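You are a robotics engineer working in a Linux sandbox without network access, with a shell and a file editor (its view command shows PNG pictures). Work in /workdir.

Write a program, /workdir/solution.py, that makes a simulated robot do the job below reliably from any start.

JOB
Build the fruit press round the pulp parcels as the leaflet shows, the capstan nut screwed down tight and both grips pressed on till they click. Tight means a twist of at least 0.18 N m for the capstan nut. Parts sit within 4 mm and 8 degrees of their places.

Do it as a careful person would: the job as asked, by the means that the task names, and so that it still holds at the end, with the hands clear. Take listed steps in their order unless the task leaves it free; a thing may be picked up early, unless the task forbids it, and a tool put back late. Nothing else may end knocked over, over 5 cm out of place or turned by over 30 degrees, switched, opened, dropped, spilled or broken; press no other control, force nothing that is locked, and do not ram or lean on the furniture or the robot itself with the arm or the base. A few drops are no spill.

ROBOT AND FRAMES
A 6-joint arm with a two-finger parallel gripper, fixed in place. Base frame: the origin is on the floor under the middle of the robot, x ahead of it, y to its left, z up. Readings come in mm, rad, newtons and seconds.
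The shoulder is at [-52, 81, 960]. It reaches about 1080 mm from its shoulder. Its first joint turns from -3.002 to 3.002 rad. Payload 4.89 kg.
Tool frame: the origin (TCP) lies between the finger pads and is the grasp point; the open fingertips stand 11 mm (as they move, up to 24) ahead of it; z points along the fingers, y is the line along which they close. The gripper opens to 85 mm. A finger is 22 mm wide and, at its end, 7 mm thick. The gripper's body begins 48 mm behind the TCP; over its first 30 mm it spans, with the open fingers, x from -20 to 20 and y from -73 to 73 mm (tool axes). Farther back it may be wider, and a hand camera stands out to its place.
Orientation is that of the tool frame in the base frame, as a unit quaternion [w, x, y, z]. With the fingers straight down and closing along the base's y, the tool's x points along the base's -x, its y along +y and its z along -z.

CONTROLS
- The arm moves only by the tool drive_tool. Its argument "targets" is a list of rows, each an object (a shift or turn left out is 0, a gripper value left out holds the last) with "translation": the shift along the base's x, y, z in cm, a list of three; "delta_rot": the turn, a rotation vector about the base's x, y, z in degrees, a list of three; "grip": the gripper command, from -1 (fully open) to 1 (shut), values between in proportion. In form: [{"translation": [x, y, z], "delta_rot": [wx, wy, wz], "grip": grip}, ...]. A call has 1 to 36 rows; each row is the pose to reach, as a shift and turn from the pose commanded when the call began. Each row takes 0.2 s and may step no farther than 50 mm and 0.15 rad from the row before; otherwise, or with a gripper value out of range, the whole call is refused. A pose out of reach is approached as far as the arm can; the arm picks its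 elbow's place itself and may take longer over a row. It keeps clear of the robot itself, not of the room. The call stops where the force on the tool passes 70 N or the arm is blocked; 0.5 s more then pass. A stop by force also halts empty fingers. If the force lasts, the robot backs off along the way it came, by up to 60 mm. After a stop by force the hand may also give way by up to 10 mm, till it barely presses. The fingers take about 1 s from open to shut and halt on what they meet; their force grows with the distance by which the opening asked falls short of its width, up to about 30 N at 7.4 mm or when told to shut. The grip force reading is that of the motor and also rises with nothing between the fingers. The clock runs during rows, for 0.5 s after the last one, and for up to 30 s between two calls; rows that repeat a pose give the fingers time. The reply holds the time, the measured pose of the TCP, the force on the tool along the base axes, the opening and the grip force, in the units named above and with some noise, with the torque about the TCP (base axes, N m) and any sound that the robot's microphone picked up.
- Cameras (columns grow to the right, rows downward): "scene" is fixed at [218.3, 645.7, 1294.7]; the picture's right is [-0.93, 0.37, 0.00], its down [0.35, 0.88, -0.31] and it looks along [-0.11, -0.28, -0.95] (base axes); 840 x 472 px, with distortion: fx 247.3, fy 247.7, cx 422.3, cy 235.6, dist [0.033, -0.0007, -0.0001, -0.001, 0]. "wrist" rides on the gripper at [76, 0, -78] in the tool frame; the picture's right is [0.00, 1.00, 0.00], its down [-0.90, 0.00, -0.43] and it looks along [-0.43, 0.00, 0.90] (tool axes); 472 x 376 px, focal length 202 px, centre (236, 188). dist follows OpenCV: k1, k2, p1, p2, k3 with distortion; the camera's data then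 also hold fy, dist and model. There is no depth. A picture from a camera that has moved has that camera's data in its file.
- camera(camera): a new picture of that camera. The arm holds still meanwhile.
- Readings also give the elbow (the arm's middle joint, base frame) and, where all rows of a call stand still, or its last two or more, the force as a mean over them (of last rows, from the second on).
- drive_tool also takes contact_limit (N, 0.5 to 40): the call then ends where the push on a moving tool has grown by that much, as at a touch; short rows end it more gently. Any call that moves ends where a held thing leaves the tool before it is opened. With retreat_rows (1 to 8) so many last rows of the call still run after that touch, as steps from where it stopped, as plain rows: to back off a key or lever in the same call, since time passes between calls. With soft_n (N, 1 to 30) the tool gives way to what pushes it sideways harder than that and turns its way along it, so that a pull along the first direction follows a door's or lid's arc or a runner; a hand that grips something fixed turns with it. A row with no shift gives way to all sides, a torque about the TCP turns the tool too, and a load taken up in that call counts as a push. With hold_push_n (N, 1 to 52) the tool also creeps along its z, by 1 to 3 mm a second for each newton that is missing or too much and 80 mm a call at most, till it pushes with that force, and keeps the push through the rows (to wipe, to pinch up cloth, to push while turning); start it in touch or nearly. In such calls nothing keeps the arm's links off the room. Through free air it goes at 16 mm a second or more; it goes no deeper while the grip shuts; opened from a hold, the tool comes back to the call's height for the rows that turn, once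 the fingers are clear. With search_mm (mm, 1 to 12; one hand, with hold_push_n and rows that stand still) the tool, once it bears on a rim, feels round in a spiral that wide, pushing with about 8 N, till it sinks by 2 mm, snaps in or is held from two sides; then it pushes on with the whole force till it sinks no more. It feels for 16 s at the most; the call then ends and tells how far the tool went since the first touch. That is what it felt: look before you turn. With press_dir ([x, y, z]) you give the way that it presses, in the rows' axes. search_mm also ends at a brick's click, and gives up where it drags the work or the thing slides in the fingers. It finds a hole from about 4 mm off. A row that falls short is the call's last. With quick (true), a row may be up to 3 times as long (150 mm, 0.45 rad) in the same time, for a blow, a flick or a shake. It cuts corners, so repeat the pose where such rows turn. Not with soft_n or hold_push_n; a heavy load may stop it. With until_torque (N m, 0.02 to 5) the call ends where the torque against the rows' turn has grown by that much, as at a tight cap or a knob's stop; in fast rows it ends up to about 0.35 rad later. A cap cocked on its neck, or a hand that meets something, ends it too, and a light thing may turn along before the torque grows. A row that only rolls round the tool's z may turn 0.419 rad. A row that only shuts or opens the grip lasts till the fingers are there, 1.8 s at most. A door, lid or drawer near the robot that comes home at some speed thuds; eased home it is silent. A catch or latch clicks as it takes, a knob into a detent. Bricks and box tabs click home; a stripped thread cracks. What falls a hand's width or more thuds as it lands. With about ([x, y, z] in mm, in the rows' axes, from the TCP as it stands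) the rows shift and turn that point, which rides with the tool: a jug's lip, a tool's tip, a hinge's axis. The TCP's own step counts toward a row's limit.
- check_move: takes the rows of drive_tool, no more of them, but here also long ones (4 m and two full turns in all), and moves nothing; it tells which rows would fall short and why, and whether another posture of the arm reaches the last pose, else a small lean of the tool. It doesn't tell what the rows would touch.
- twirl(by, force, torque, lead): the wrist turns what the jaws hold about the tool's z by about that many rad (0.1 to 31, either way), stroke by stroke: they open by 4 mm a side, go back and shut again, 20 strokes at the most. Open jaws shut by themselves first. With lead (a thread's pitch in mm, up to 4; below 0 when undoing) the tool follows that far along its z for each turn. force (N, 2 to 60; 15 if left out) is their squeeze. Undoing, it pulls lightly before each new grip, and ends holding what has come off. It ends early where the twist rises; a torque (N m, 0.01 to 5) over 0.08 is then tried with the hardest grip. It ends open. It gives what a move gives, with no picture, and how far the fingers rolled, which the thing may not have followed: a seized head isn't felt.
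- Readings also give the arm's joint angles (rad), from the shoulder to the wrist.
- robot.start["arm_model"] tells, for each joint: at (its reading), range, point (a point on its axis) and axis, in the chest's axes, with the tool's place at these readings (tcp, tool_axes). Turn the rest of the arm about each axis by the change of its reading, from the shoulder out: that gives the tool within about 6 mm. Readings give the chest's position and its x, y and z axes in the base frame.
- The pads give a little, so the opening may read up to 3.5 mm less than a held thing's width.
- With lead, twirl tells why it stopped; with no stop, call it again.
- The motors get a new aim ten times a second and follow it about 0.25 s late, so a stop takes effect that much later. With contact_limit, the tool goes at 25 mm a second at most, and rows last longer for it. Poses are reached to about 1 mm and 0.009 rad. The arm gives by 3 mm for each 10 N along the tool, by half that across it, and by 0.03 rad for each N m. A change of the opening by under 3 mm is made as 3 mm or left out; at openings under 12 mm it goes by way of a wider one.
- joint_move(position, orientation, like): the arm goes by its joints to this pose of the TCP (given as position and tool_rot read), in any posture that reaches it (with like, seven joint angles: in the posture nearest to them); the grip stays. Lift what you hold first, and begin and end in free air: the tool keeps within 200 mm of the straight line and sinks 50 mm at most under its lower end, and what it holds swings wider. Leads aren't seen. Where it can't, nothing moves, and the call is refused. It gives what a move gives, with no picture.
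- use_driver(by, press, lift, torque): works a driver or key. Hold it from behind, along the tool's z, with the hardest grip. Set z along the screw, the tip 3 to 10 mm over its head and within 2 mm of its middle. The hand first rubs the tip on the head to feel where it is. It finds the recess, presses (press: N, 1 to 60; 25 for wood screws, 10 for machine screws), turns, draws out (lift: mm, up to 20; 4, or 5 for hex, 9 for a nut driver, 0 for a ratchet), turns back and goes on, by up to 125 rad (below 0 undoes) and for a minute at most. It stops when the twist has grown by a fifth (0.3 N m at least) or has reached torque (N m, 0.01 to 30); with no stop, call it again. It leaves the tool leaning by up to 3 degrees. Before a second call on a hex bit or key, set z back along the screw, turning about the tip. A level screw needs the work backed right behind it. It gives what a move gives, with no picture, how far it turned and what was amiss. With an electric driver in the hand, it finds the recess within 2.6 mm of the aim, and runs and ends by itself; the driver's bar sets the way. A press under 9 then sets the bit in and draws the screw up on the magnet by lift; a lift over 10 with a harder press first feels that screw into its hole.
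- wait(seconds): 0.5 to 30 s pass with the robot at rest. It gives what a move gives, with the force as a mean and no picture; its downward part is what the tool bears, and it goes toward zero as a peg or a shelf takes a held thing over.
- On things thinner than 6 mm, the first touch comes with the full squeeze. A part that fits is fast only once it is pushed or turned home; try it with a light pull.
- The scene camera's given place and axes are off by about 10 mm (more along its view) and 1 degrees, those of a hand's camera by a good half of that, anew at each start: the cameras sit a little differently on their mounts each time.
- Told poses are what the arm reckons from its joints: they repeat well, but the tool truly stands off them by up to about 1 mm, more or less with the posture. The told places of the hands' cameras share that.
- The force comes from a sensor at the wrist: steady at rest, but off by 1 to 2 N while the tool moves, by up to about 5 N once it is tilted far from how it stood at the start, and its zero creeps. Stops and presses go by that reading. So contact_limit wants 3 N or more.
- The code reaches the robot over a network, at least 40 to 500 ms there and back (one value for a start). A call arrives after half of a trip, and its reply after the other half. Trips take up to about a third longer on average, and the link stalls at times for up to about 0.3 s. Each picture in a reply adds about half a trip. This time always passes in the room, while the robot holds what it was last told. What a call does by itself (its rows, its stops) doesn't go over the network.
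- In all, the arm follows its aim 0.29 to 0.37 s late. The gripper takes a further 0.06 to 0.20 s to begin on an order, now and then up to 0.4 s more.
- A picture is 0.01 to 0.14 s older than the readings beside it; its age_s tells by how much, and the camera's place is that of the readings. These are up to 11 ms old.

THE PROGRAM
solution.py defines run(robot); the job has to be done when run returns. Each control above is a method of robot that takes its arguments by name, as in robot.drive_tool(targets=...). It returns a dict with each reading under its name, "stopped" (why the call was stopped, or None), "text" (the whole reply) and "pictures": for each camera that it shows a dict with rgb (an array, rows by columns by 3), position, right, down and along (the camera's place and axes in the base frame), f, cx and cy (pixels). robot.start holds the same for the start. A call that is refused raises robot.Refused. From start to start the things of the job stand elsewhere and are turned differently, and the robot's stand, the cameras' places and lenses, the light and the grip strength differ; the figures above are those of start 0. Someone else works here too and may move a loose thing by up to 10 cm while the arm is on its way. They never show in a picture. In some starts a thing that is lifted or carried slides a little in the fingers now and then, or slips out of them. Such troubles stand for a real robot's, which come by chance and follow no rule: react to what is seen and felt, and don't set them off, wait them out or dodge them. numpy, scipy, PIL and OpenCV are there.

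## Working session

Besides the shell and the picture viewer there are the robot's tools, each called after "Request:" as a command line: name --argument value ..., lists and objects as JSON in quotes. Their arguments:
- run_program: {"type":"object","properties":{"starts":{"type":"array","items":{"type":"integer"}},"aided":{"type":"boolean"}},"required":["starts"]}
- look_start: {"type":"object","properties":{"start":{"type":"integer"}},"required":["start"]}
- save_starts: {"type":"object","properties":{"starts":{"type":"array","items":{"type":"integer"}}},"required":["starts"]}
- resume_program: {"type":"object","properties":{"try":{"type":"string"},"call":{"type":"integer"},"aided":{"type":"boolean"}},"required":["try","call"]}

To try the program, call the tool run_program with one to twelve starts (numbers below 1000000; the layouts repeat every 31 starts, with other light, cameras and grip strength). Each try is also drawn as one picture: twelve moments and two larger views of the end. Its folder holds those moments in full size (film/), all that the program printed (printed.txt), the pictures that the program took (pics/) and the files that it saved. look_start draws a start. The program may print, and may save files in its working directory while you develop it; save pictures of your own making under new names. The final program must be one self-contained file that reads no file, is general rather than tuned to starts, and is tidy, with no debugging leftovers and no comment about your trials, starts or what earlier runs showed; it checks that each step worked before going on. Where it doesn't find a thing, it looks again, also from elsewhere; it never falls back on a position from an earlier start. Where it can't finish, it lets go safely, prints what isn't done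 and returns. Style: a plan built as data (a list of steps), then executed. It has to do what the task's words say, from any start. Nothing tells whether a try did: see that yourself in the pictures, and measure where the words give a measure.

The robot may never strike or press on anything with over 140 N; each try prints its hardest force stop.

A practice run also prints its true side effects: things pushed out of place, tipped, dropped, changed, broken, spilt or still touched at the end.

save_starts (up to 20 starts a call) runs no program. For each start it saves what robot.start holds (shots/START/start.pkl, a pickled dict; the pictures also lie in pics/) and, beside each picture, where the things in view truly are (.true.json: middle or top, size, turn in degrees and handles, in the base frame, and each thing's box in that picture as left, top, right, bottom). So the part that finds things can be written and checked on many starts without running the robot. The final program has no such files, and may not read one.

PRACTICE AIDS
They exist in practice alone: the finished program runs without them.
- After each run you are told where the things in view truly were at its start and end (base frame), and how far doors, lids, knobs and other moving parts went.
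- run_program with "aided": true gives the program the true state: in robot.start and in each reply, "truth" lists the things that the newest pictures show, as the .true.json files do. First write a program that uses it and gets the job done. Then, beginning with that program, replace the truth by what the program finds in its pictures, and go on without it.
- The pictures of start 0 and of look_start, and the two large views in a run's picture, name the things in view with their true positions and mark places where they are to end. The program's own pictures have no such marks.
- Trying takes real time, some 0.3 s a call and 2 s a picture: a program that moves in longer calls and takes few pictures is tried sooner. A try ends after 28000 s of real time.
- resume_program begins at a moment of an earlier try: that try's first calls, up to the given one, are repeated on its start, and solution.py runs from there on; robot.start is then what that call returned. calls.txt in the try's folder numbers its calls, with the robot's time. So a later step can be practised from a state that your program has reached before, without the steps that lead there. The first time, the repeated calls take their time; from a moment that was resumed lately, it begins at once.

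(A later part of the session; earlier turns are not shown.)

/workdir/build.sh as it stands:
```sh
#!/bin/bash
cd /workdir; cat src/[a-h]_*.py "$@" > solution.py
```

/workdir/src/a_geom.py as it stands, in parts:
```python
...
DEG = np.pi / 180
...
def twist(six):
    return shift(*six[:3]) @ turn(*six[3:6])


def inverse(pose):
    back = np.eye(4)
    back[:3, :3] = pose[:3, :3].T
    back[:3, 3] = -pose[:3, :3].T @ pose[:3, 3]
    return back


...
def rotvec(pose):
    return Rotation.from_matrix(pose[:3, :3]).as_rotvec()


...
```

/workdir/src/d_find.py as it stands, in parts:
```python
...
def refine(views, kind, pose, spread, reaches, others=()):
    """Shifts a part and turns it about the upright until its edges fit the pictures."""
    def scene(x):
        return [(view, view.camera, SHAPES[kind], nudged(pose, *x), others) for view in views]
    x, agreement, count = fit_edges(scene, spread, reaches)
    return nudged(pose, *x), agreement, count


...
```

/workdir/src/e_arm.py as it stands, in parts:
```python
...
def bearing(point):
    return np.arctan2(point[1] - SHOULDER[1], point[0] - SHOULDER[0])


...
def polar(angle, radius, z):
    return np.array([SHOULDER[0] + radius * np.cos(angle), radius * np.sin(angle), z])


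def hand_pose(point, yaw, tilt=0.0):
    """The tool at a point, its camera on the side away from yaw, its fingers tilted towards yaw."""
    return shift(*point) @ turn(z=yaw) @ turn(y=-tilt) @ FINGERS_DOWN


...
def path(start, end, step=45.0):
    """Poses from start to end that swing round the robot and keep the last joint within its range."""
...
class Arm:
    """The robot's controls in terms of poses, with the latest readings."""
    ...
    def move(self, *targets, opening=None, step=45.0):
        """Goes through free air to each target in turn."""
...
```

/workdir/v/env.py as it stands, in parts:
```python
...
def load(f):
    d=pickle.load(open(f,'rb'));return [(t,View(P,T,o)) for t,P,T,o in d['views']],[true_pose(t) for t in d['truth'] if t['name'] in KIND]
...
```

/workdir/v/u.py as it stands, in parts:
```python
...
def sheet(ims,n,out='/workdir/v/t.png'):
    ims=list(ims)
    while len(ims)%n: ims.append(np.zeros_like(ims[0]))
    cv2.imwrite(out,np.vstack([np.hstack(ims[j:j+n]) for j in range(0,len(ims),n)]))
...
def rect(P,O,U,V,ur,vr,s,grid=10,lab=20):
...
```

```bash
cd /workdir && cat v/env.py v/u.py v/t1.py v/t2.py src/x2.py; ls shots/0 shots/0/pics; python3 -c "
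import json;d=json.load(open('shots/0/pics/000_scene.true.json'));print(json.dumps(d)[:5000])"
```

```text
import glob,pickle,sys,time,u
for f in sorted(glob.glob('/workdir/src/[a-h]_*.py')): exec(compile(open(f).read(),f,'exec'))
KIND={'fruit press pan':'pan','drain disc':'disc','pulp parcel':'parcel','basket half':'half','locking staple':'staple','pressing board':'board','pressing block':'block','pressure plate':'plate','capstan nut':'nut','wooden grip':'grip','staple block':'holder'}
def true_pose(t):
    k=KIND.get(t['name']);x,y,z=t['centre'];T=shift(x,y,740)@turn(z=t['yaw']*DEG)
    if k=='pan': T=T@shift(0,15)
    if k=='half': T=T@shift(0,4)
    if k in('block','holder','staple'): T=T@turn(z=np.pi/2)
    if k=='staple': T=raised(T,4)
    if k=='grip': T=T@turn(z=-np.pi/2)@shift(0,21,9.3)@turn(x=85.5*DEG)
    return k,T
def load(f):
    d=pickle.load(open(f,'rb'));return [(t,View(P,T,o)) for t,P,T,o in d['views']],[true_pose(t) for t in d['truth'] if t['name'] in KIND]
def overlay(v,things,c=None,w=472,h=376,s=1):
    c=np.array([236,188]) if c is None else c
    im=u.crop(dict(rgb=v.rgb),c,w,h,s)
    for S,T in things:
        S=SHAPES[S] if isinstance(S,str) else S
        for q in v.project(apply(T,S.points[v.visible(S,T,[(SHAPES[a] if isinstance(a,str) else a,b) for a,b in things if b is not T])])):
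            q=(q-[c[0]-w/2,c[1]-h/2])*s+(s-1)/2
            if 0<=q[0]<im.shape[1]-1 and 0<=q[1]<im.shape[0]-1: im[int(round(q[1])),int(round(q[0]))]=(0,255,0)
    return im
np.set_printoptions(suppress=True,linewidth=170)
import pickle,cv2,numpy as np
def L(f,c='wrist'): return pickle.load(open(f,'rb'))['pictures'][c]
def ray(P,u,v):
    d=np.array(P['along'])+np.array(P['right'])*(u-P['cx'])/P['f']+np.array(P['down'])*(v-P['cy'])/P['f']; return d/np.linalg.norm(d)
def tri(obs):
    A=np.zeros((3,3));b=np.zeros(3)
    for P,u,v in obs:
        d=ray(P,u,v);M=np.eye(3)-np.outer(d,d);A+=M;b+=M@P['position']
    return np.linalg.solve(A,b)
def onz(P,u,v,z):
    d=ray(P,u,v);return P['position']+d*(z-P['position'][2])/d[2]
def proj(P,X):
    X=np.asarray(X,float)-P['position'];z=X@P['along']
    return np.stack([P['cx']+P['f']*(X@P['right'])/z,P['cy']+P['f']*(X@P['down'])/z],-1)
def sheet(ims,n,out='/workdir/v/t.png'):
    ims=list(ims)
    while len(ims)%n: ims.append(np.zeros_like(ims[0]))
    cv2.imwrite(out,np.vstack([np.hstack(ims[j:j+n]) for j in range(0,len(ims),n)]))
def crop(P,c=(236,188),w=160,h=130,s=3):
    M=np.array([[s,0,-(c[0]-w/2)*s+(s-1)/2],[0,s,-(c[1]-h/2)*s+(s-1)/2]],float)
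    return cv2.warpAffine(np.ascontiguousarray(P['rgb'][...,::-1]),M,(int(w*s),int(h*s)),flags=cv2.INTER_CUBIC)
from scipy.spatial.transform import Rotation as Rot
def pose(f):
    d=pickle.load(open(f,'rb'));q=d['tool_rot'];return np.array(d['position']),Rot.from_quat([q[1],q[2],q[3],q[0]]).as_matrix(),d
def rect(P,O,U,V,ur,vr,s,grid=10,lab=20):
    u,v=np.meshgrid(np.arange(ur[0],ur[1],1/s),np.arange(vr[0],vr[1],1/s))
    X=np.asarray(O)+u[...,None]*np.asarray(U)+v[...,None]*np.asarray(V)
    q=proj(P,X)
    if 'dist' in P:
        x=(q-[P['cx'],P['cy']])/P['f'];r2=(x**2).sum(-1,keepdims=True);q=x*(1+P['dist'][0]*r2+P['dist'][1]*r2**2)*P['f']+[P['cx'],P['cy']]
    q=(q-.5).astype('f4')
    im=cv2.remap(np.ascontiguousarray(P['rgb'][...,::-1]),q[...,0],q[...,1],cv2.INTER_CUBIC)
    o=im.copy()
    if grid:
      for a in range(int(np.ceil(ur[0]/grid))*grid,int(ur[1]),grid):
        x=int((a-ur[0])*s);cv2.line(o,(x,0),(x,9999),(255,255,0),1)
      for a in range(int(np.ceil(vr[0]/grid))*grid,int(vr[1]),grid):
        x=int((a-vr[0])*s);cv2.line(o,(0,x),(9999,x),(255,255,0),1)
      im=cv2.addWeighted(im,.78,o,.22,0)
      for a in range(int(np.ceil(ur[0]/lab))*lab,int(ur[1]),lab): cv2.putText(im,str(a),(int((a-ur[0])*s)-8,12),0,.4,(255,0,0),1)
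      for a in range(int(np.ceil(vr[0]/lab))*lab,int(vr[1]),lab): cv2.putText(im,str(a),(0,int((a-vr[0])*s)+4),0,.4,(255,0,0),1)
    return im
def cal(P,x):
    P=dict(P);C=np.stack([P['right'],P['down'],P['along']],1)
    P['position']=P['position']+C@x[:3];C=C@Rot.from_rotvec(x[3:6]).as_matrix()
    P['right'],P['down'],P['along']=C.T;return P
def ax(y):
    y=np.radians(y);return np.array([np.cos(y),np.sin(y),0]),np.array([-np.sin(y),np.cos(y),0]),np.array([0,0,1.])
from env import *
rng=np.random.default_rng(0);stats={}
for s in (1,3,4,11):
    V,TR=load(f'../runs/011_start{s}/survey.pkl');pv=[v for t,v in V if t=='pan'];S=SHAPES['pan']
    for trial in range(3):
        T=TR[0][1]@shift(*rng.normal(0,5,2))@turn(z=rng.normal(0,.04));t0=time.time()
        def sc(x): return [(v,v.told@twist(x[:6]),S,T@shift(*x[6:9])@turn(z=x[9]),()) for v in pv]
        x,ag,n=fit_edges(sc,[6,6,6,.01,.01,.01,8,8,2,.05],[14,12,10,8,6,4,3,2,1.5,1.5])
        Q=sc(x)[0][3];print(s,x[:3].round(2),(x[3:6]*1000).round(1),(Q-TR[0][1])[:3,3].round(1),round(wrap(heading(Q)-heading(TR[0][1]))/DEG,1),round(ag,2),round(time.time()-t0,1))
    M=twist(x[:6]);np.save(f'm{s}.npy',x[:6]);sv=[v for t,v in V if t=='survey'];o=''
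    for k,T in TR:
        def sc(x): return [(v,v.told@M,SHAPES[k],shift(*x[:2])@shift(*T[:3,3])@turn(z=x[2])@shift(*-T[:3,3])@T,()) for v in sv]
        x,ag,n=fit_edges(sc,[3,3,.05],[3,2,1.5]);o+=f'{k} {x[0]:.1f},{x[1]:.1f} {ag:.2f}|';Q=sc(x)[0][3]
        for v in sv:
            m=np.zeros((376,472),'u1')
            if not v.inside(v.project(Q[:3,3]),20) or v.project(Q[:3,3])[1]>200: continue
            for so in SHAPES[k].solids: cv2.fillConvexPoly(m,cv2.convexHull(v.project(apply(Q,so)).round().astype('i4')),1)
            c=v.rgb.astype(float)+4;ringm=(cv2.dilate(m,np.ones((61,61)))>0)&(np.ptp(np.log(c),axis=2)<.2)&(c[...,1]>90)
            w=np.median(c[ringm],0);l=np.log(c[cv2.erode(m,np.ones((3,3)))>0]/w)
            stats.setdefault(k,{}).setdefault(s,[]).append(np.c_[l[:,0]-l[:,1],l[:,1]-l[:,2],l[:,0]]);stats.setdefault('tab',{}).setdefault(s,[]).append(w[None])
    print(o)
for k,d in stats.items():
    print(k,*[' '.join('/'.join('%.2f'%a for a in r) for r in np.percentile(np.vstack(x),[10,50,90],axis=0).T)+' ||' for s,x in d.items() if s!=1])
from env import *
W=['disc','rack','plate','nut']+2*['parcel','half','board','block','grip']
for s in (1,3,4,11):
    V,TR=load(f'../runs/011_start{s}/survey.pkl');M=twist(np.load(f'm{s}.npy'));t0=time.time()
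    F=Finder(740,table_tint(V[0][1]));c=F.find([V[0][1]],'pan',polar(bearing(V[0][1].tool[:3,3]),700,0),700)
    print(s,'first',[(round(gap(t.pose,TR[0][1])),round(wrap(heading(t.pose)-heading(TR[0][1]))/DEG),round(t.score,2)) for t in c])
    for t,v in V: v.camera=v.told@M;v.maps={}
    F=Finder(740,np.median([table_tint(v) for t,v in V if t=='pan'],0));sv=[v for t,v in V if t=='survey']
    st=[T for k,T in TR if k=='staple'];R=st[0].copy();R[:3,3]=(st[0]+st[1])[:3,3]/2-[0,0,4];TR.append(('rack',R))
    lf=F.find_leaflet(sv+[v for t,v in V if t=='pan'],TR[0][1]);print('leaflet',lf and (lf.pose[:3,3].round(),round(heading(lf.pose)/DEG),round(lf.score,2)),time.time()-t0)
    C=[t for k in set(W) for t in F.find(sv,k,TR[0][1][:3,3],720)]
    ch=choose(C,W,[Thing('pan',TR[0][1]),lf]);o=''
    def err(t):
        T=min([T for k,T in TR if k==t.kind],key=lambda T:gap(T,t.pose));n=1 if t.kind=='grip' else SYMMETRY.get(t.kind,1)
        return gap(T,t.pose),0 if n==24 else wrap((heading(T)-heading(t.pose))*n)/n/DEG
    print(len(ch),*['%s %.2f %.0f/%.0f|'%(t.kind,t.score,*err(t)) for t in ch])
    print('  false',*['%s %.2f %.0f/%.0f|'%(t.kind,t.score,*err(t)) for t in sorted(C,key=lambda t:-t.score) if (err(t)[0]>5 or abs(err(t)[1])>6) and t.score>.6],round(time.time()-t0))

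import pickle
def run(robot):
    a = Arm(robot); out = {'truth': robot.start['truth'], 'views': []}
    def shot(tag):
        v = a.look(); out['views'].append((tag, dict(rgb=v.rgb, f=v.focal, cx=236., cy=188., position=v.told[:3,3], right=v.told[:3,0], down=v.told[:3,1], along=v.told[:3,2]), v.tool, v.opening))
    pan = [t for t in robot.start['truth'] if 'pan' in t['name']][0]
    c = apply(shift(*pan['centre']) @ turn(z=pan['yaw'] * DEG), [0, 15, -20]); b0 = bearing(a.tool[:3, 3]); b = bearing(c)
    a.move(hand_pose(polar(b0, 520, 1150), b0, 10 * DEG)); shot('first')
    for yaw, el in ((0, 45), (-80, 62), (-160, 75), (0, 88), (140, 72), (70, 58)):
        a.move(within_reach(a.aimed_at(c, b + yaw * DEG, el * DEG, 290 if el < 50 else 260))); shot('pan')
    for k, (r, tilt, offs) in enumerate(((640, -8, (40, 20, 0, -20, -40)), (860, -2, (-40, -20, 0, 20, 40)))):
        for o in offs:
            try: a.move(within_reach(hand_pose(polar(b + o * DEG, r, 1030), b + o * DEG, tilt * DEG)))
            except Trouble as e: print(r, o, e)
            shot('survey')
    pickle.dump(out, open('survey.pkl', 'wb'))
    if abs(pan['centre'][0] - 763) < 1:
      for y in (0, 1.5, -1):
        T = hand_pose(c + [0, 0, 200], b + y, .5)
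        a.move(raised(T, 30))
        for dz in (0, 0, 0, -10, -10, -20, -20):
            a.move(raised(T, dz)); a.look(); E = a.tool @ inverse(raised(T, dz))
            print(dz, (a.tool - raised(T, dz))[:3, 3].round(1), (rotvec(E) * 1000).round(0))
shots/0:
pics
start.pkl

shots/0/pics:
000_scene.json
000_scene.png
000_scene.true.json
000_wrist.json
000_wrist.png
000_wrist.true.json
{"time_s": 0.0, "things": [{"name": "fruit press pan", "centre": [566.0, 495.0, 846.0], "size": [196.0, 226.0, 212.0], "yaw": -45.0, "tilt": 0, "foot_top_z": [740.0, 952.0], "box": [106, 250, 288, 376]}, {"name": "drain disc", "centre": [273.0, 569.0, 758.0], "size": [117.0, 111.0, 36.0], "yaw": -111.0, "tilt": 0, "foot_top_z": [740.0, 776.0], "box": [355, 263, 409, 317]}, {"name": "pulp parcel", "centre": [429.0, 605.0, 769.0], "size": [102.0, 42.0, 58.0], "yaw": -71.0, "tilt": 0, "foot_top_z": [740.0, 798.0], "box": [290, 306, 335, 354]}, {"name": "basket half", "centre": [154.0, 732.0, 782.0], "size": [183.0, 66.0, 85.0], "yaw": 150.0, "tilt": 0, "foot_top_z": [740.0, 825.0], "box": [414, 326, 520, 380]}, {"name": "locking staple", "centre": [793.0, 204.0, 769.0], "size": [8.0, 36.0, 50.0], "yaw": -11.0, "tilt": 0, "foot_top_z": [744.0, 794.0], "box": [78, 202, 105, 222]}, {"name": "pressing board", "centre": [537.0, 287.0, 757.0], "size": [115.0, 56.0, 35.0], "yaw": -56.0, "tilt": 0, "foot_top_z": [740.0, 775.0], "box": [212, 192, 265, 229]}, {"name": "pressing block", "centre": [644.0, 633.0, 752.0], "size": [24.0, 92.0, 24.0], "yaw": -121.0, "tilt": 0, "foot_top_z": [740.0, 764.0], "box": [164, 380, 230, 411]}, {"name": "pulp parcel", "centre": [452.0, 754.0, 769.0], "size": [102.0, 42.0, 58.0], "yaw": 139.0, "tilt": 0, "foot_top_z": [740.0, 798.0], "box": [275, 405, 340, 459]}, {"name":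 "basket half", "centre": [311.0, 751.0, 782.0], "size": [183.0, 66.0, 85.0], "yaw": -57.0, "tilt": 0, "foot_top_z": [740.0, 825.0], "box": [352, 345, 441, 429]}, {"name": "locking staple", "centre": [832.0, 196.0, 769.0], "size": [8.0, 36.0, 50.0], "yaw": -11.0, "tilt": 0, "foot_top_z": [744.0, 794.0], "box": [54, 204, 82, 225]}, {"name": "pressing board", "centre": [825.0, 452.0, 757.0], "size": [115.0, 56.0, 35.0], "yaw": 43.0, "tilt": 0, "foot_top_z": [740.0, 775.0], "box": [44, 300, 116, 362]}, {"name": "pressing block", "centre": [755.0, 83.0, 752.0], "size": [24.0, 92.0, 24.0], "yaw": -165.0, "tilt": 0, "foot_top_z": [740.0, 764.0], "box": [107, 149, 142, 187]}, {"name": "pressure plate", "centre": [869.0, 336.0, 749.0], "size": [84.0, 80.0, 18.0], "yaw": 69.0, "tilt": 0, "foot_top_z": [740.0, 758.0], "box": [41, 266, 94, 308]}, {"name": "capstan nut", "centre": [910.0, 42.0, 754.0], "size": [132.0, 29.0, 28.0], "yaw": 149.0, "tilt": 0, "foot_top_z": [740.0, 768.0], "box": [10, 161, 82, 184]}, {"name": "wooden grip", "centre": [754.0, 279.0, 752.0], "size": [24.0, 24.0, 42.0], "yaw": 161.0, "tilt": 86, "foot_top_z": [738.0, 765.0], "box": [112, 236, 144, 247]}, {"name": "wooden grip", "centre": [680.0, 408.0, 752.0], "size": [24.0, 24.0, 42.0], "yaw": -105.0, "tilt": 86, "foot_top_z": [738.0, 765.0], "box": [159, 275, 178, 293]}]}
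```

View /workdir/start0/pics/000_scene.png

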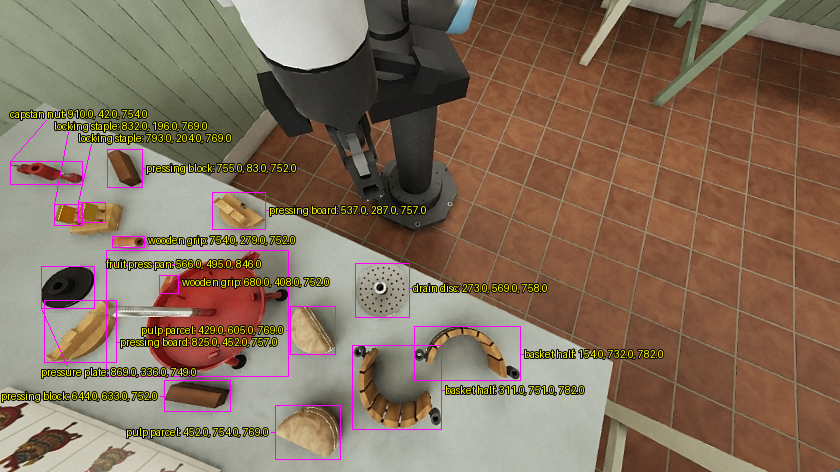

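```bash
cd /workdir && ls runs | tail -8; ls runs/011_start1 runs/011_start1/film; python3 -c "
import json,numpy as np
for s in range(0,31):
    d=json.load(open(f'shots/{s}/pics/000_scene.json'));t=json.load(open(f'shots/{s}/pics/000_scene.true.json'))['things']
    p=np.array(d['position']);c=t[0]['centre']
    print(s,p.round(),round(np.degrees(np.arctan2(p[1],p[0]-60))),round(np.hypot(p[0]-60,p[1])),'pan',round(np.degrees(np.arctan2(c[1],c[0]-60))),round(np.hypot(c[0]-60,c[1])),len(t),end=' | ' if s%2==0 else '\n')
"; cd v; python3 -c "
import cv2,u
u.sheet([cv2.resize(cv2.imread(f'../shots/{s}/pics/000_scene.png'),None,fx=.6,fy=.6,interpolation=cv2.INTER_AREA) for s in (1,2,3,5,7,11,12,15,21)],3)"
```

```text
008_start9
009_start16
010_start16
011_start1
011_start11
011_start3
011_start4
012_start1
runs/011_start1:
calls.txt
film
film.png
pics
printed.txt
solution.py
survey.pkl

runs/011_start1/film:
00_0s.png
01_6s.png
02_23s.png
03_29s.png
04_34s.png
05_39s.png
06_53s.png
07_58s.png
08_64s.png
09_69s.png
10_80s.png
11_82s.png
0 [ 218.  646. 1295.] 76 665 pan 44 708 16 | 1 [ 226. -490. 1299.] -71 518 pan 8 711 16
2 [ 403.  492. 1456.] 55 600 pan 14 661 16 | 3 [ 222. -643. 1456.] -76 663 pan -37 766 16
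4 [ 400.  645. 1455.] 62 729 pan 39 648 16 | 5 [ 399. -644. 1455.] -62 727 pan -32 661 16
6 [ 222. -643. 1456.] -76 663 pan -33 690 16 | 7 [  62. -500. 1300.] -90 500 pan -22 750 16
8 [ 397.  648. 1454.] 63 730 pan 56 771 16 | 9 [ 232.  498. 1459.] 71 527 pan 5 566 16
10 [  56. -487. 1305.] -90 487 pan 21 674 16 | 11 [ 401.  492. 1456.] 55 599 pan 7 796 16
12 [ 222.  490. 1457.] 72 516 pan 8 651 16 | 13 [ 226.  642. 1298.] 76 663 pan 7 642 16
14 [ 400.  641. 1297.] 62 726 pan 15 756 16 | 15 [ 228. -491. 1300.] -71 519 pan 7 774 16
16 [ 406. -640. 1300.] -62 728 pan 13 657 16 | 17 [ 405.  491. 1458.] 55 600 pan -14 609 16
18 [ 402. -492. 1456.] -55 599 pan 8 662 16 | 19 [ 221. -646. 1455.] -76 665 pan -53 768 16
20 [ 400.  490. 1298.] 55 596 pan -2 771 16 | 21 [ 223. -489. 1459.] -72 515 pan 60 748 16
22 [ 231.  644. 1301.] 75 666 pan 5 770 16 | 23 [  54.  652. 1295.] 91 652 pan 49 715 16
24 [ 221.  647. 1454.] 76 667 pan 54 838 16 | 25 [  54.  498. 1455.] 91 498 pan 51 769 16
26 [ 397. -637. 1303.] -62 720 pan 10 703 16 | 27 [ 399.  645. 1455.] 62 728 pan 56 722 16
28 [  58. -491. 1459.] -90 491 pan -1 755 16 | 29 [  51.  645. 1455.] 91 645 pan 57 673 16
30 [ 396.  645. 1455.] 62 727 pan 56 721 16 | 
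```

View /workdir/v/t.png

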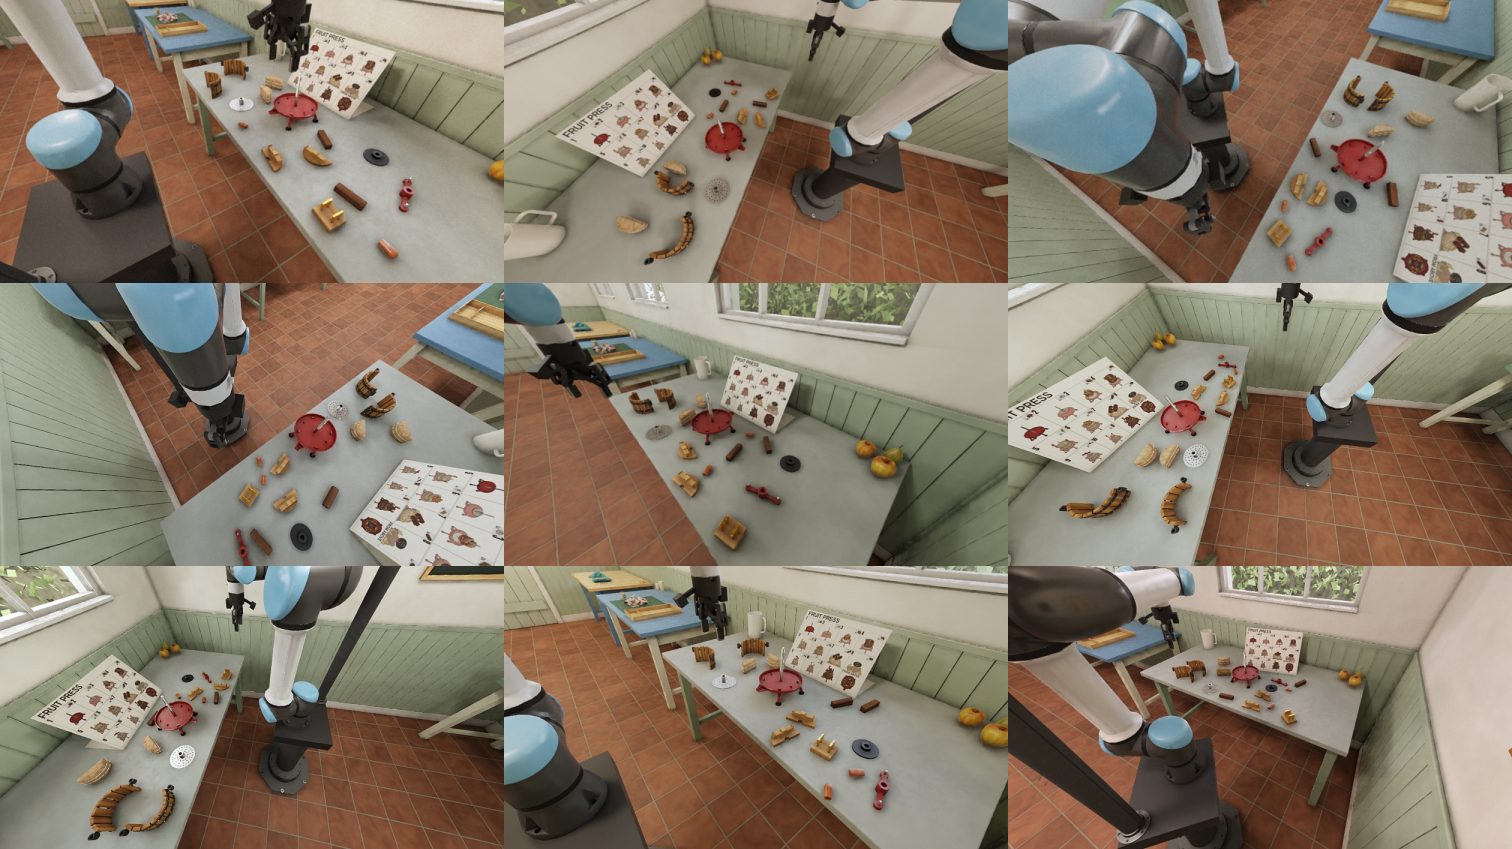

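```bash
cd /workdir && cat > src/x4.py <<'E'

def run(robot):
    a = Arm(robot); seen=set()
    for z in (1030, 950, 870, 790):
      for r in (560, 700, 850):
        o=''
        for b in range(40, 111, 7):
            T=hand_pose(polar(b*DEG, r, z), b*DEG); S=hand_pose(polar(30*DEG, r, z), 30*DEG)
            rows=[{"translation": ((p[:3, 3] - a.aim[:3, 3]) / 10).tolist(), "delta_rot": (rotvec(p @ inverse(a.aim)) / DEG).tolist()} for p in [S]+path(S,T,100)]
            c=robot.check_move(targets=rows)
            key=''.join(ch for ch in c['text'] if not ch.isdigit())[:60]
            if key not in seen: seen.add(key); print(c)
            o+='x' if 'short' in c['text'] and 'no row' not in c['text'].lower() else '.'
        print(z,r,o)
E
./build.sh src/x4.py
```

```text
(no output)
```

Request:
run_program --starts '[0]'

```text
start 0: the program ran to its end; ended at 63 s after 132 calls; force stops 0; side effects: none; picture: runs/013_start0/film.png
truly, at the start (base frame, mm): fruit press pan middle [566.0, 495.0, 846.0], turned -45.0 degrees; drain disc middle [273.0, 569.0, 758.0], turned -111.0 degrees; pulp parcel middle [429.0, 605.0, 769.0], turned -71.0 degrees; basket half middle [154.0, 732.0, 782.0], turned 150.0 degrees; locking staple middle [793.0, 204.0, 769.0], turned -11.0 degrees; pressing board middle [537.0, 287.0, 757.0], turned -56.0 degrees; pressing block middle [644.0, 633.0, 752.0], turned -121.0 degrees; pulp parcel middle [452.0, 754.0, 769.0], turned 139.0 degrees; basket half middle [311.0, 751.0, 782.0], turned -57.0 degrees; locking staple middle [832.0, 196.0, 769.0], turned -11.0 degrees; pressing board middle [825.0, 452.0, 757.0], turned 43.0 degrees; pressing block middle [755.0, 83.0, 752.0], turned -165.0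 degrees; pressure plate middle [869.0, 336.0, 749.0], turned 69.0 degrees; capstan nut middle [910.0, 42.0, 754.0], turned 149.0 degrees; wooden grip middle [754.0, 279.0, 752.0], turned 161.0 degrees; wooden grip middle [680.0, 408.0, 752.0], turned -105.0 degrees
truly, at the end (base frame, mm): fruit press pan middle [566.0, 495.0, 846.0], turned -45.0 degrees; drain disc middle [273.0, 569.0, 758.0], turned -111.0 degrees; pulp parcel middle [429.0, 605.0, 769.0], turned -71.0 degrees; basket half middle [154.0, 732.0, 782.0], turned 150.0 degrees; locking staple middle [793.0, 204.0, 769.0], turned -11.0 degrees; pressing board middle [537.0, 287.0, 757.0], turned -56.0 degrees; pressing block middle [644.0, 633.0, 752.0], turned -121.0 degrees; pulp parcel middle [452.0, 754.0, 769.0], turned 139.0 degrees; basket half middle [311.0, 751.0, 782.0], turned -57.0 degrees; locking staple middle [832.0, 196.0, 769.0], turned -11.0 degrees; pressing board middle [825.0, 452.0, 757.0], turned 43.0 degrees; pressing block middle [755.0, 83.0, 752.0], turned -165.0 degrees; pressure plate middle [869.0, 336.0, 749.0], turned 69.0 degrees; capstan nut middle [910.0, 42.0, 754.0], turned 149.0 degrees; wooden grip middle [754.0, 279.0, 752.0], turned 161.0 degrees; wooden grip middle [680.0, 408.0, 752.0], turned -105.0 degrees
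{'stopped': None, 'text': 'every row is in reach', 'every row is in reach': '', 'pictures': {}}
1030 560 ...........
1030 700 ...........
1030 850 ...........
950 560 ...........
950 700 ...........
950 850 ...........
870 560 ...........
870 700 ...........
870 850 ...........
790 560 ...........
790 700 ...........
790 850 ...........
```

```bash
cd /workdir && cat > src/x4.py <<'E'

def run(robot):
    a = Arm(robot)
    for z in (950, 1030, 1100):
        a.move(hand_pose(polar(40*DEG, 700, z), 40*DEG))
        try: a.move(hand_pose(polar(76*DEG, 700, z), 76*DEG)); robot.wait(seconds=6); a.move(hand_pose(polar(95*DEG, 700, z), 95*DEG))
        except Trouble as e: print(e)
        print(z, a.text[:700], bearing(a.tool[:3,3])/DEG)
E
./build.sh src/x4.py
```

```text
(no output)
```

Request:
run_program --starts '[0]' --aided true

```text
start 0: the program ran to its end; ended at 50 s after 12 calls; force stops 0; side effects: none; picture: runs/014_start0/film.png
truly, at the start (base frame, mm): fruit press pan middle [566.0, 495.0, 846.0], turned -45.0 degrees; drain disc middle [273.0, 569.0, 758.0], turned -111.0 degrees; pulp parcel middle [429.0, 605.0, 769.0], turned -71.0 degrees; basket half middle [154.0, 732.0, 782.0], turned 150.0 degrees; locking staple middle [793.0, 204.0, 769.0], turned -11.0 degrees; pressing board middle [537.0, 287.0, 757.0], turned -56.0 degrees; pressing block middle [644.0, 633.0, 752.0], turned -121.0 degrees; pulp parcel middle [452.0, 754.0, 769.0], turned 139.0 degrees; basket half middle [311.0, 751.0, 782.0], turned -57.0 degrees; locking staple middle [832.0, 196.0, 769.0], turned -11.0 degrees; pressing board middle [825.0, 452.0, 757.0], turned 43.0 degrees; pressing block middle [755.0, 83.0, 752.0], turned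 -165.0 degrees; pressure plate middle [869.0, 336.0, 749.0], turned 69.0 degrees; capstan nut middle [910.0, 42.0, 754.0], turned 149.0 degrees; wooden grip middle [754.0, 279.0, 752.0], turned 161.0 degrees; wooden grip middle [680.0, 408.0, 752.0], turned -105.0 degrees
truly, at the end (base frame, mm): fruit press pan middle [566.0, 495.0, 846.0], turned -45.0 degrees; drain disc middle [273.0, 569.0, 758.0], turned -111.0 degrees; pulp parcel middle [429.0, 605.0, 769.0], turned -71.0 degrees; basket half middle [154.0, 732.0, 782.0], turned 150.0 degrees; locking staple middle [793.0, 204.0, 769.0], turned -11.0 degrees; pressing board middle [537.0, 287.0, 757.0], turned -56.0 degrees; pressing block middle [644.0, 633.0, 752.0], turned -121.0 degrees; pulp parcel middle [452.0, 754.0, 769.0], turned 139.0 degrees; basket half middle [311.0, 751.0, 782.0], turned -57.0 degrees; locking staple middle [832.0, 196.0, 769.0], turned -11.0 degrees; pressing board middle [825.0, 452.0, 757.0], turned 43.0 degrees; pressing block middle [755.0, 83.0, 752.0], turned -165.0 degrees; pressure plate middle [869.0, 336.0, 749.0], turned 69.0 degrees; capstan nut middle [910.0, 42.0, 754.0], turned 149.0 degrees; wooden grip middle [754.0, 279.0, 752.0], turned 161.0 degrees; wooden grip middle [680.0, 408.0, 752.0], turned -105.0 degrees
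950 clock: 15.5
position: [-1.1, 697.3, 950.2]
tool_rot: [-0.003, 0.737, -0.676, 0.0]
wrist_force: [0.4, 0.2, -0.3]
ft_torque: [0.0, 0.06, 0.01]
opening: 85.0
grasp_force: 0.1
joint angles: [1.466, 0.538, 0.0, 1.381, 1.923, 1.573, -0.192]
elbow: [76.0, 216.8, 1324.8]
joints allow a turn about the tool's z of: [3.142, -2.793]
chest position: [0.0, 0.0, 960.1]
chest axes: [[1.0, 0.0001, 0.0], [-0.0001, 1.0, 0.0], [0.0, 0.0, 1.0]] 95.00767766854996
1030 clock: 32.9
position: [-0.7, 697.5, 1030.0]
tool_rot: [-0.002, 0.739, -0.674, 0.002]
wrist_force: [-0.1, 0.2, 0.1]
ft_torque: [-0.01, 0.0, -0.02]
opening: 85.0
grasp_force: 0.1
joint angles: [1.466, 0.49, 0.0, 1.243, 1.733, 1.576, -0.195]
elbow: [74.1, 200.0, 1335.1]
joints allow a turn about the tool's z of: [3.142, -2.793]
chest position: [-0.1, 0.0, 960.1]
chest axes: [[1.0, 0.0001, 0.0], [-0.0001, 1.0, 0.0], [0.0, 0.0, 1.0]] 94.97363987109975
1100 clock: 49.6
position: [-0.6, 697.1, 1100.3]
tool_rot: [0.0, 0.736, -0.677, 0.001]
wrist_force: [0.0, 0.6, 0.1]
ft_torque: [-0.09, 0.02, -0.01]
opening: 85.0
grasp_force: 0.1
joint angles: [1.466, 0.476, 0.0, 1.082, 1.559, 1.573, -0.188]
elbow: [73.9, 195.0, 1338.2]
joints allow a turn about the tool's z of: [3.142, -2.793]
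chest position: [-0.1, 0.0, 960.1]
chest axes: [[1.0, 0.0001, 0.0001], [-0.0001, 1.0, 0.0], [-0.0001, 0.0, 1.0]] 94.96832203289841
```

View /workdir/runs/014_start0/film.png

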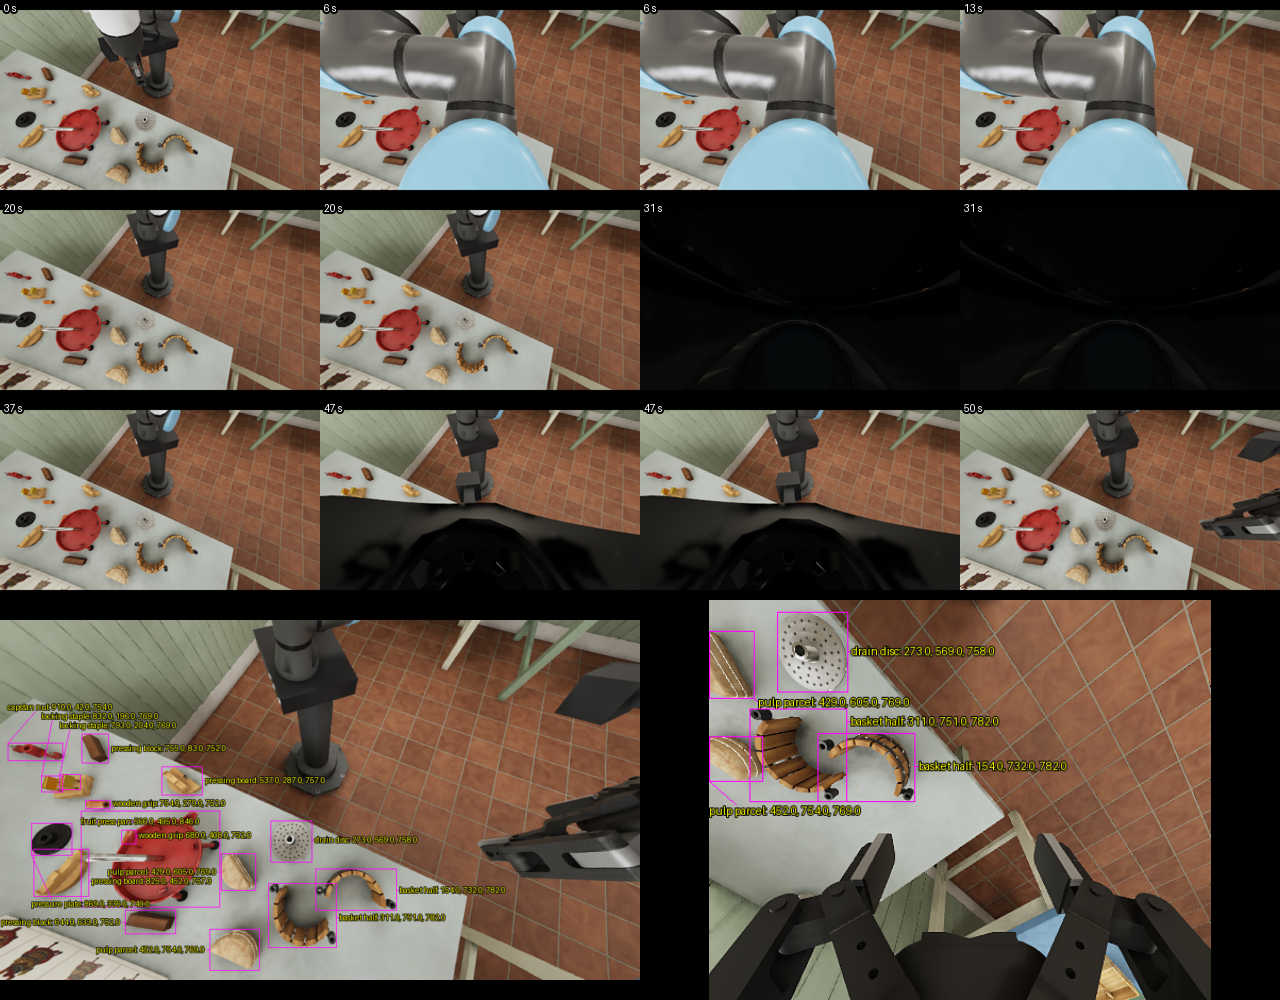

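```bash
cd /workdir/v && cat > t3.py <<'E'
from env import *
import json
# table frame from part layouts: look at rectified scene pics at table level
ims=[]
for s in (0,3,5,21):
    P=pickle.load(open(f'../shots/{s}/start.pkl','rb'))['pictures']['scene'];tr=json.load(open(f'../shots/{s}/pics/000_scene.true.json'))['things'];c=np.array(tr[0]['centre']);c[2]=740
    U,V,_=u.ax(bearing(c)/DEG)
    ims.append(u.rect(P,c,-V,-U,(-800,1100),(-700,500),.38,100,200))
u.sheet(ims,2)
E
python3 t3.py; ls ../d9
```

```text
block0.pkl
block1.pkl
board0.pkl
board1.pkl
board2.pkl
board3.pkl
board4.pkl
disc0.pkl
disc1.pkl
disc2.pkl
grip0.pkl
grip1.pkl
grip2.pkl
grip20.pkl
grip21.pkl
grip22.pkl
grip23.pkl
half0.pkl
half1.pkl
half2.pkl
half20.pkl
half21.pkl
half22.pkl
half23.pkl
half3.pkl
half4.pkl
half5.pkl
nut0.pkl
nut1.pkl
nut2.pkl
nut3.pkl
pan0.pkl
pan1.pkl
pan2.pkl
pan3.pkl
pan4.pkl
pan5.pkl
pan6.pkl
parcel0.pkl
parcel1.pkl
parcel2.pkl
parcel3.pkl
plate0.pkl
plate1.pkl
staple0.pkl
staple1.pkl
staple2.pkl
staple3.pkl
```

View /workdir/v/t.png

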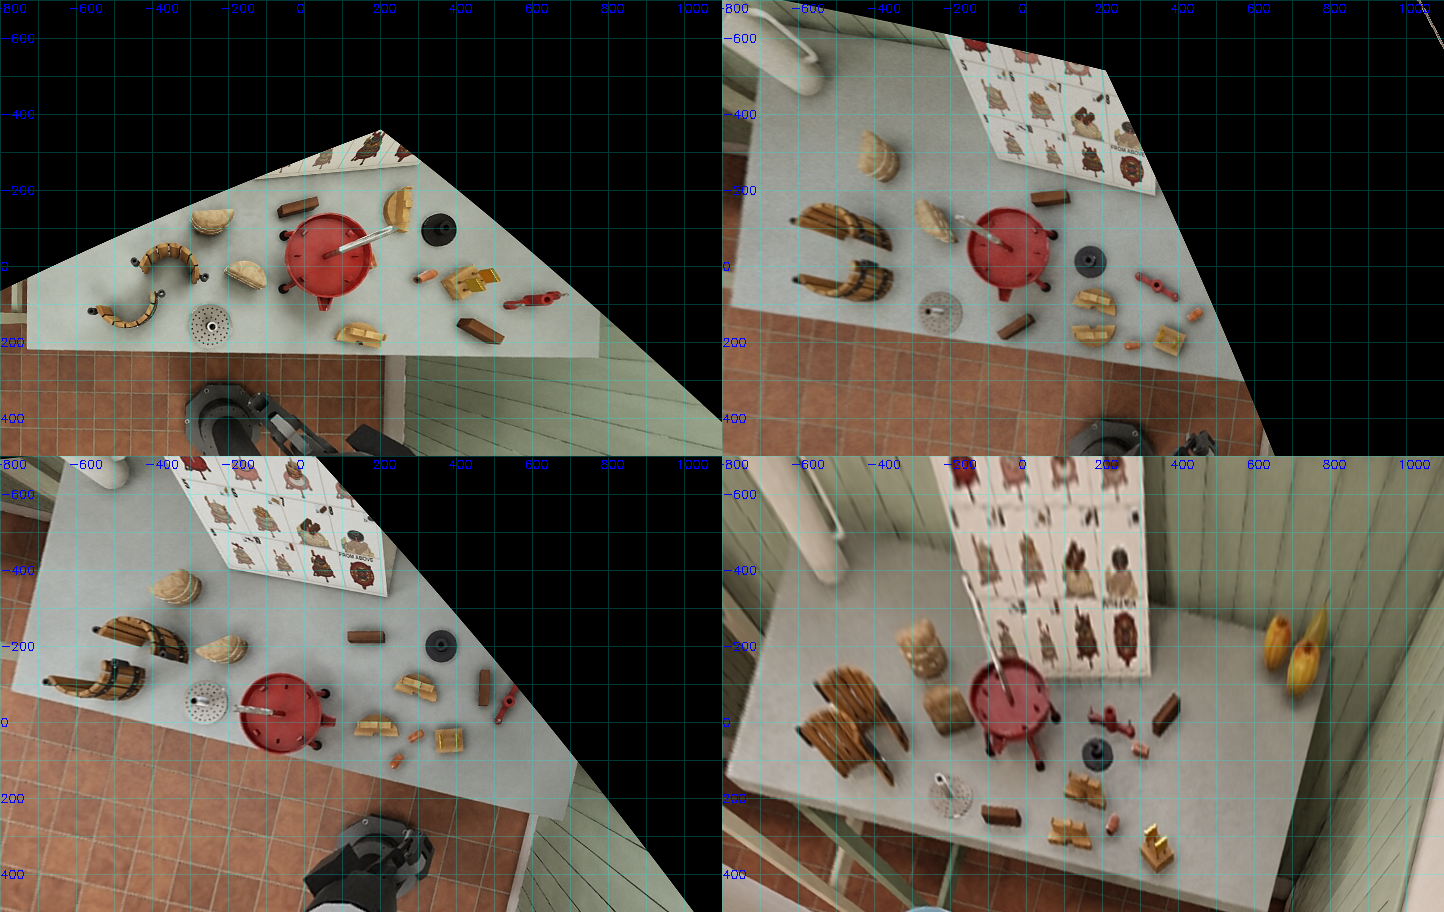

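```bash
cd /workdir/v && cat > t3.py <<'E'
from env import *
V,TR=load('../runs/011_start1/survey.pkl');M=twist(np.load('m1.npy'));pv=[v for t,v in V if t=='pan']
for t,v in V: v.camera=v.told@M
T,a,n=refine(pv,'pan',TR[0][1],(3,3,1,.03),(3,2,1.5))
ims=[]
for v in pv[:2]+[v for t,v in V if t=='survey'][1:4:2]:
    P=dict(rgb=v.rgb,position=v.camera[:3,3],right=v.camera[:3,0],down=v.camera[:3,1],along=v.camera[:3,2],f=v.focal,cx=236,cy=188)
    ims.append(u.rect(P,T[:3,3]+[0,0,4],T[:3,0],-T[:3,1],(-140,140),(-140,140),1.35,10,40))
u.sheet(ims,4)
E
python3 t3.py
```

```text
(no output)
```

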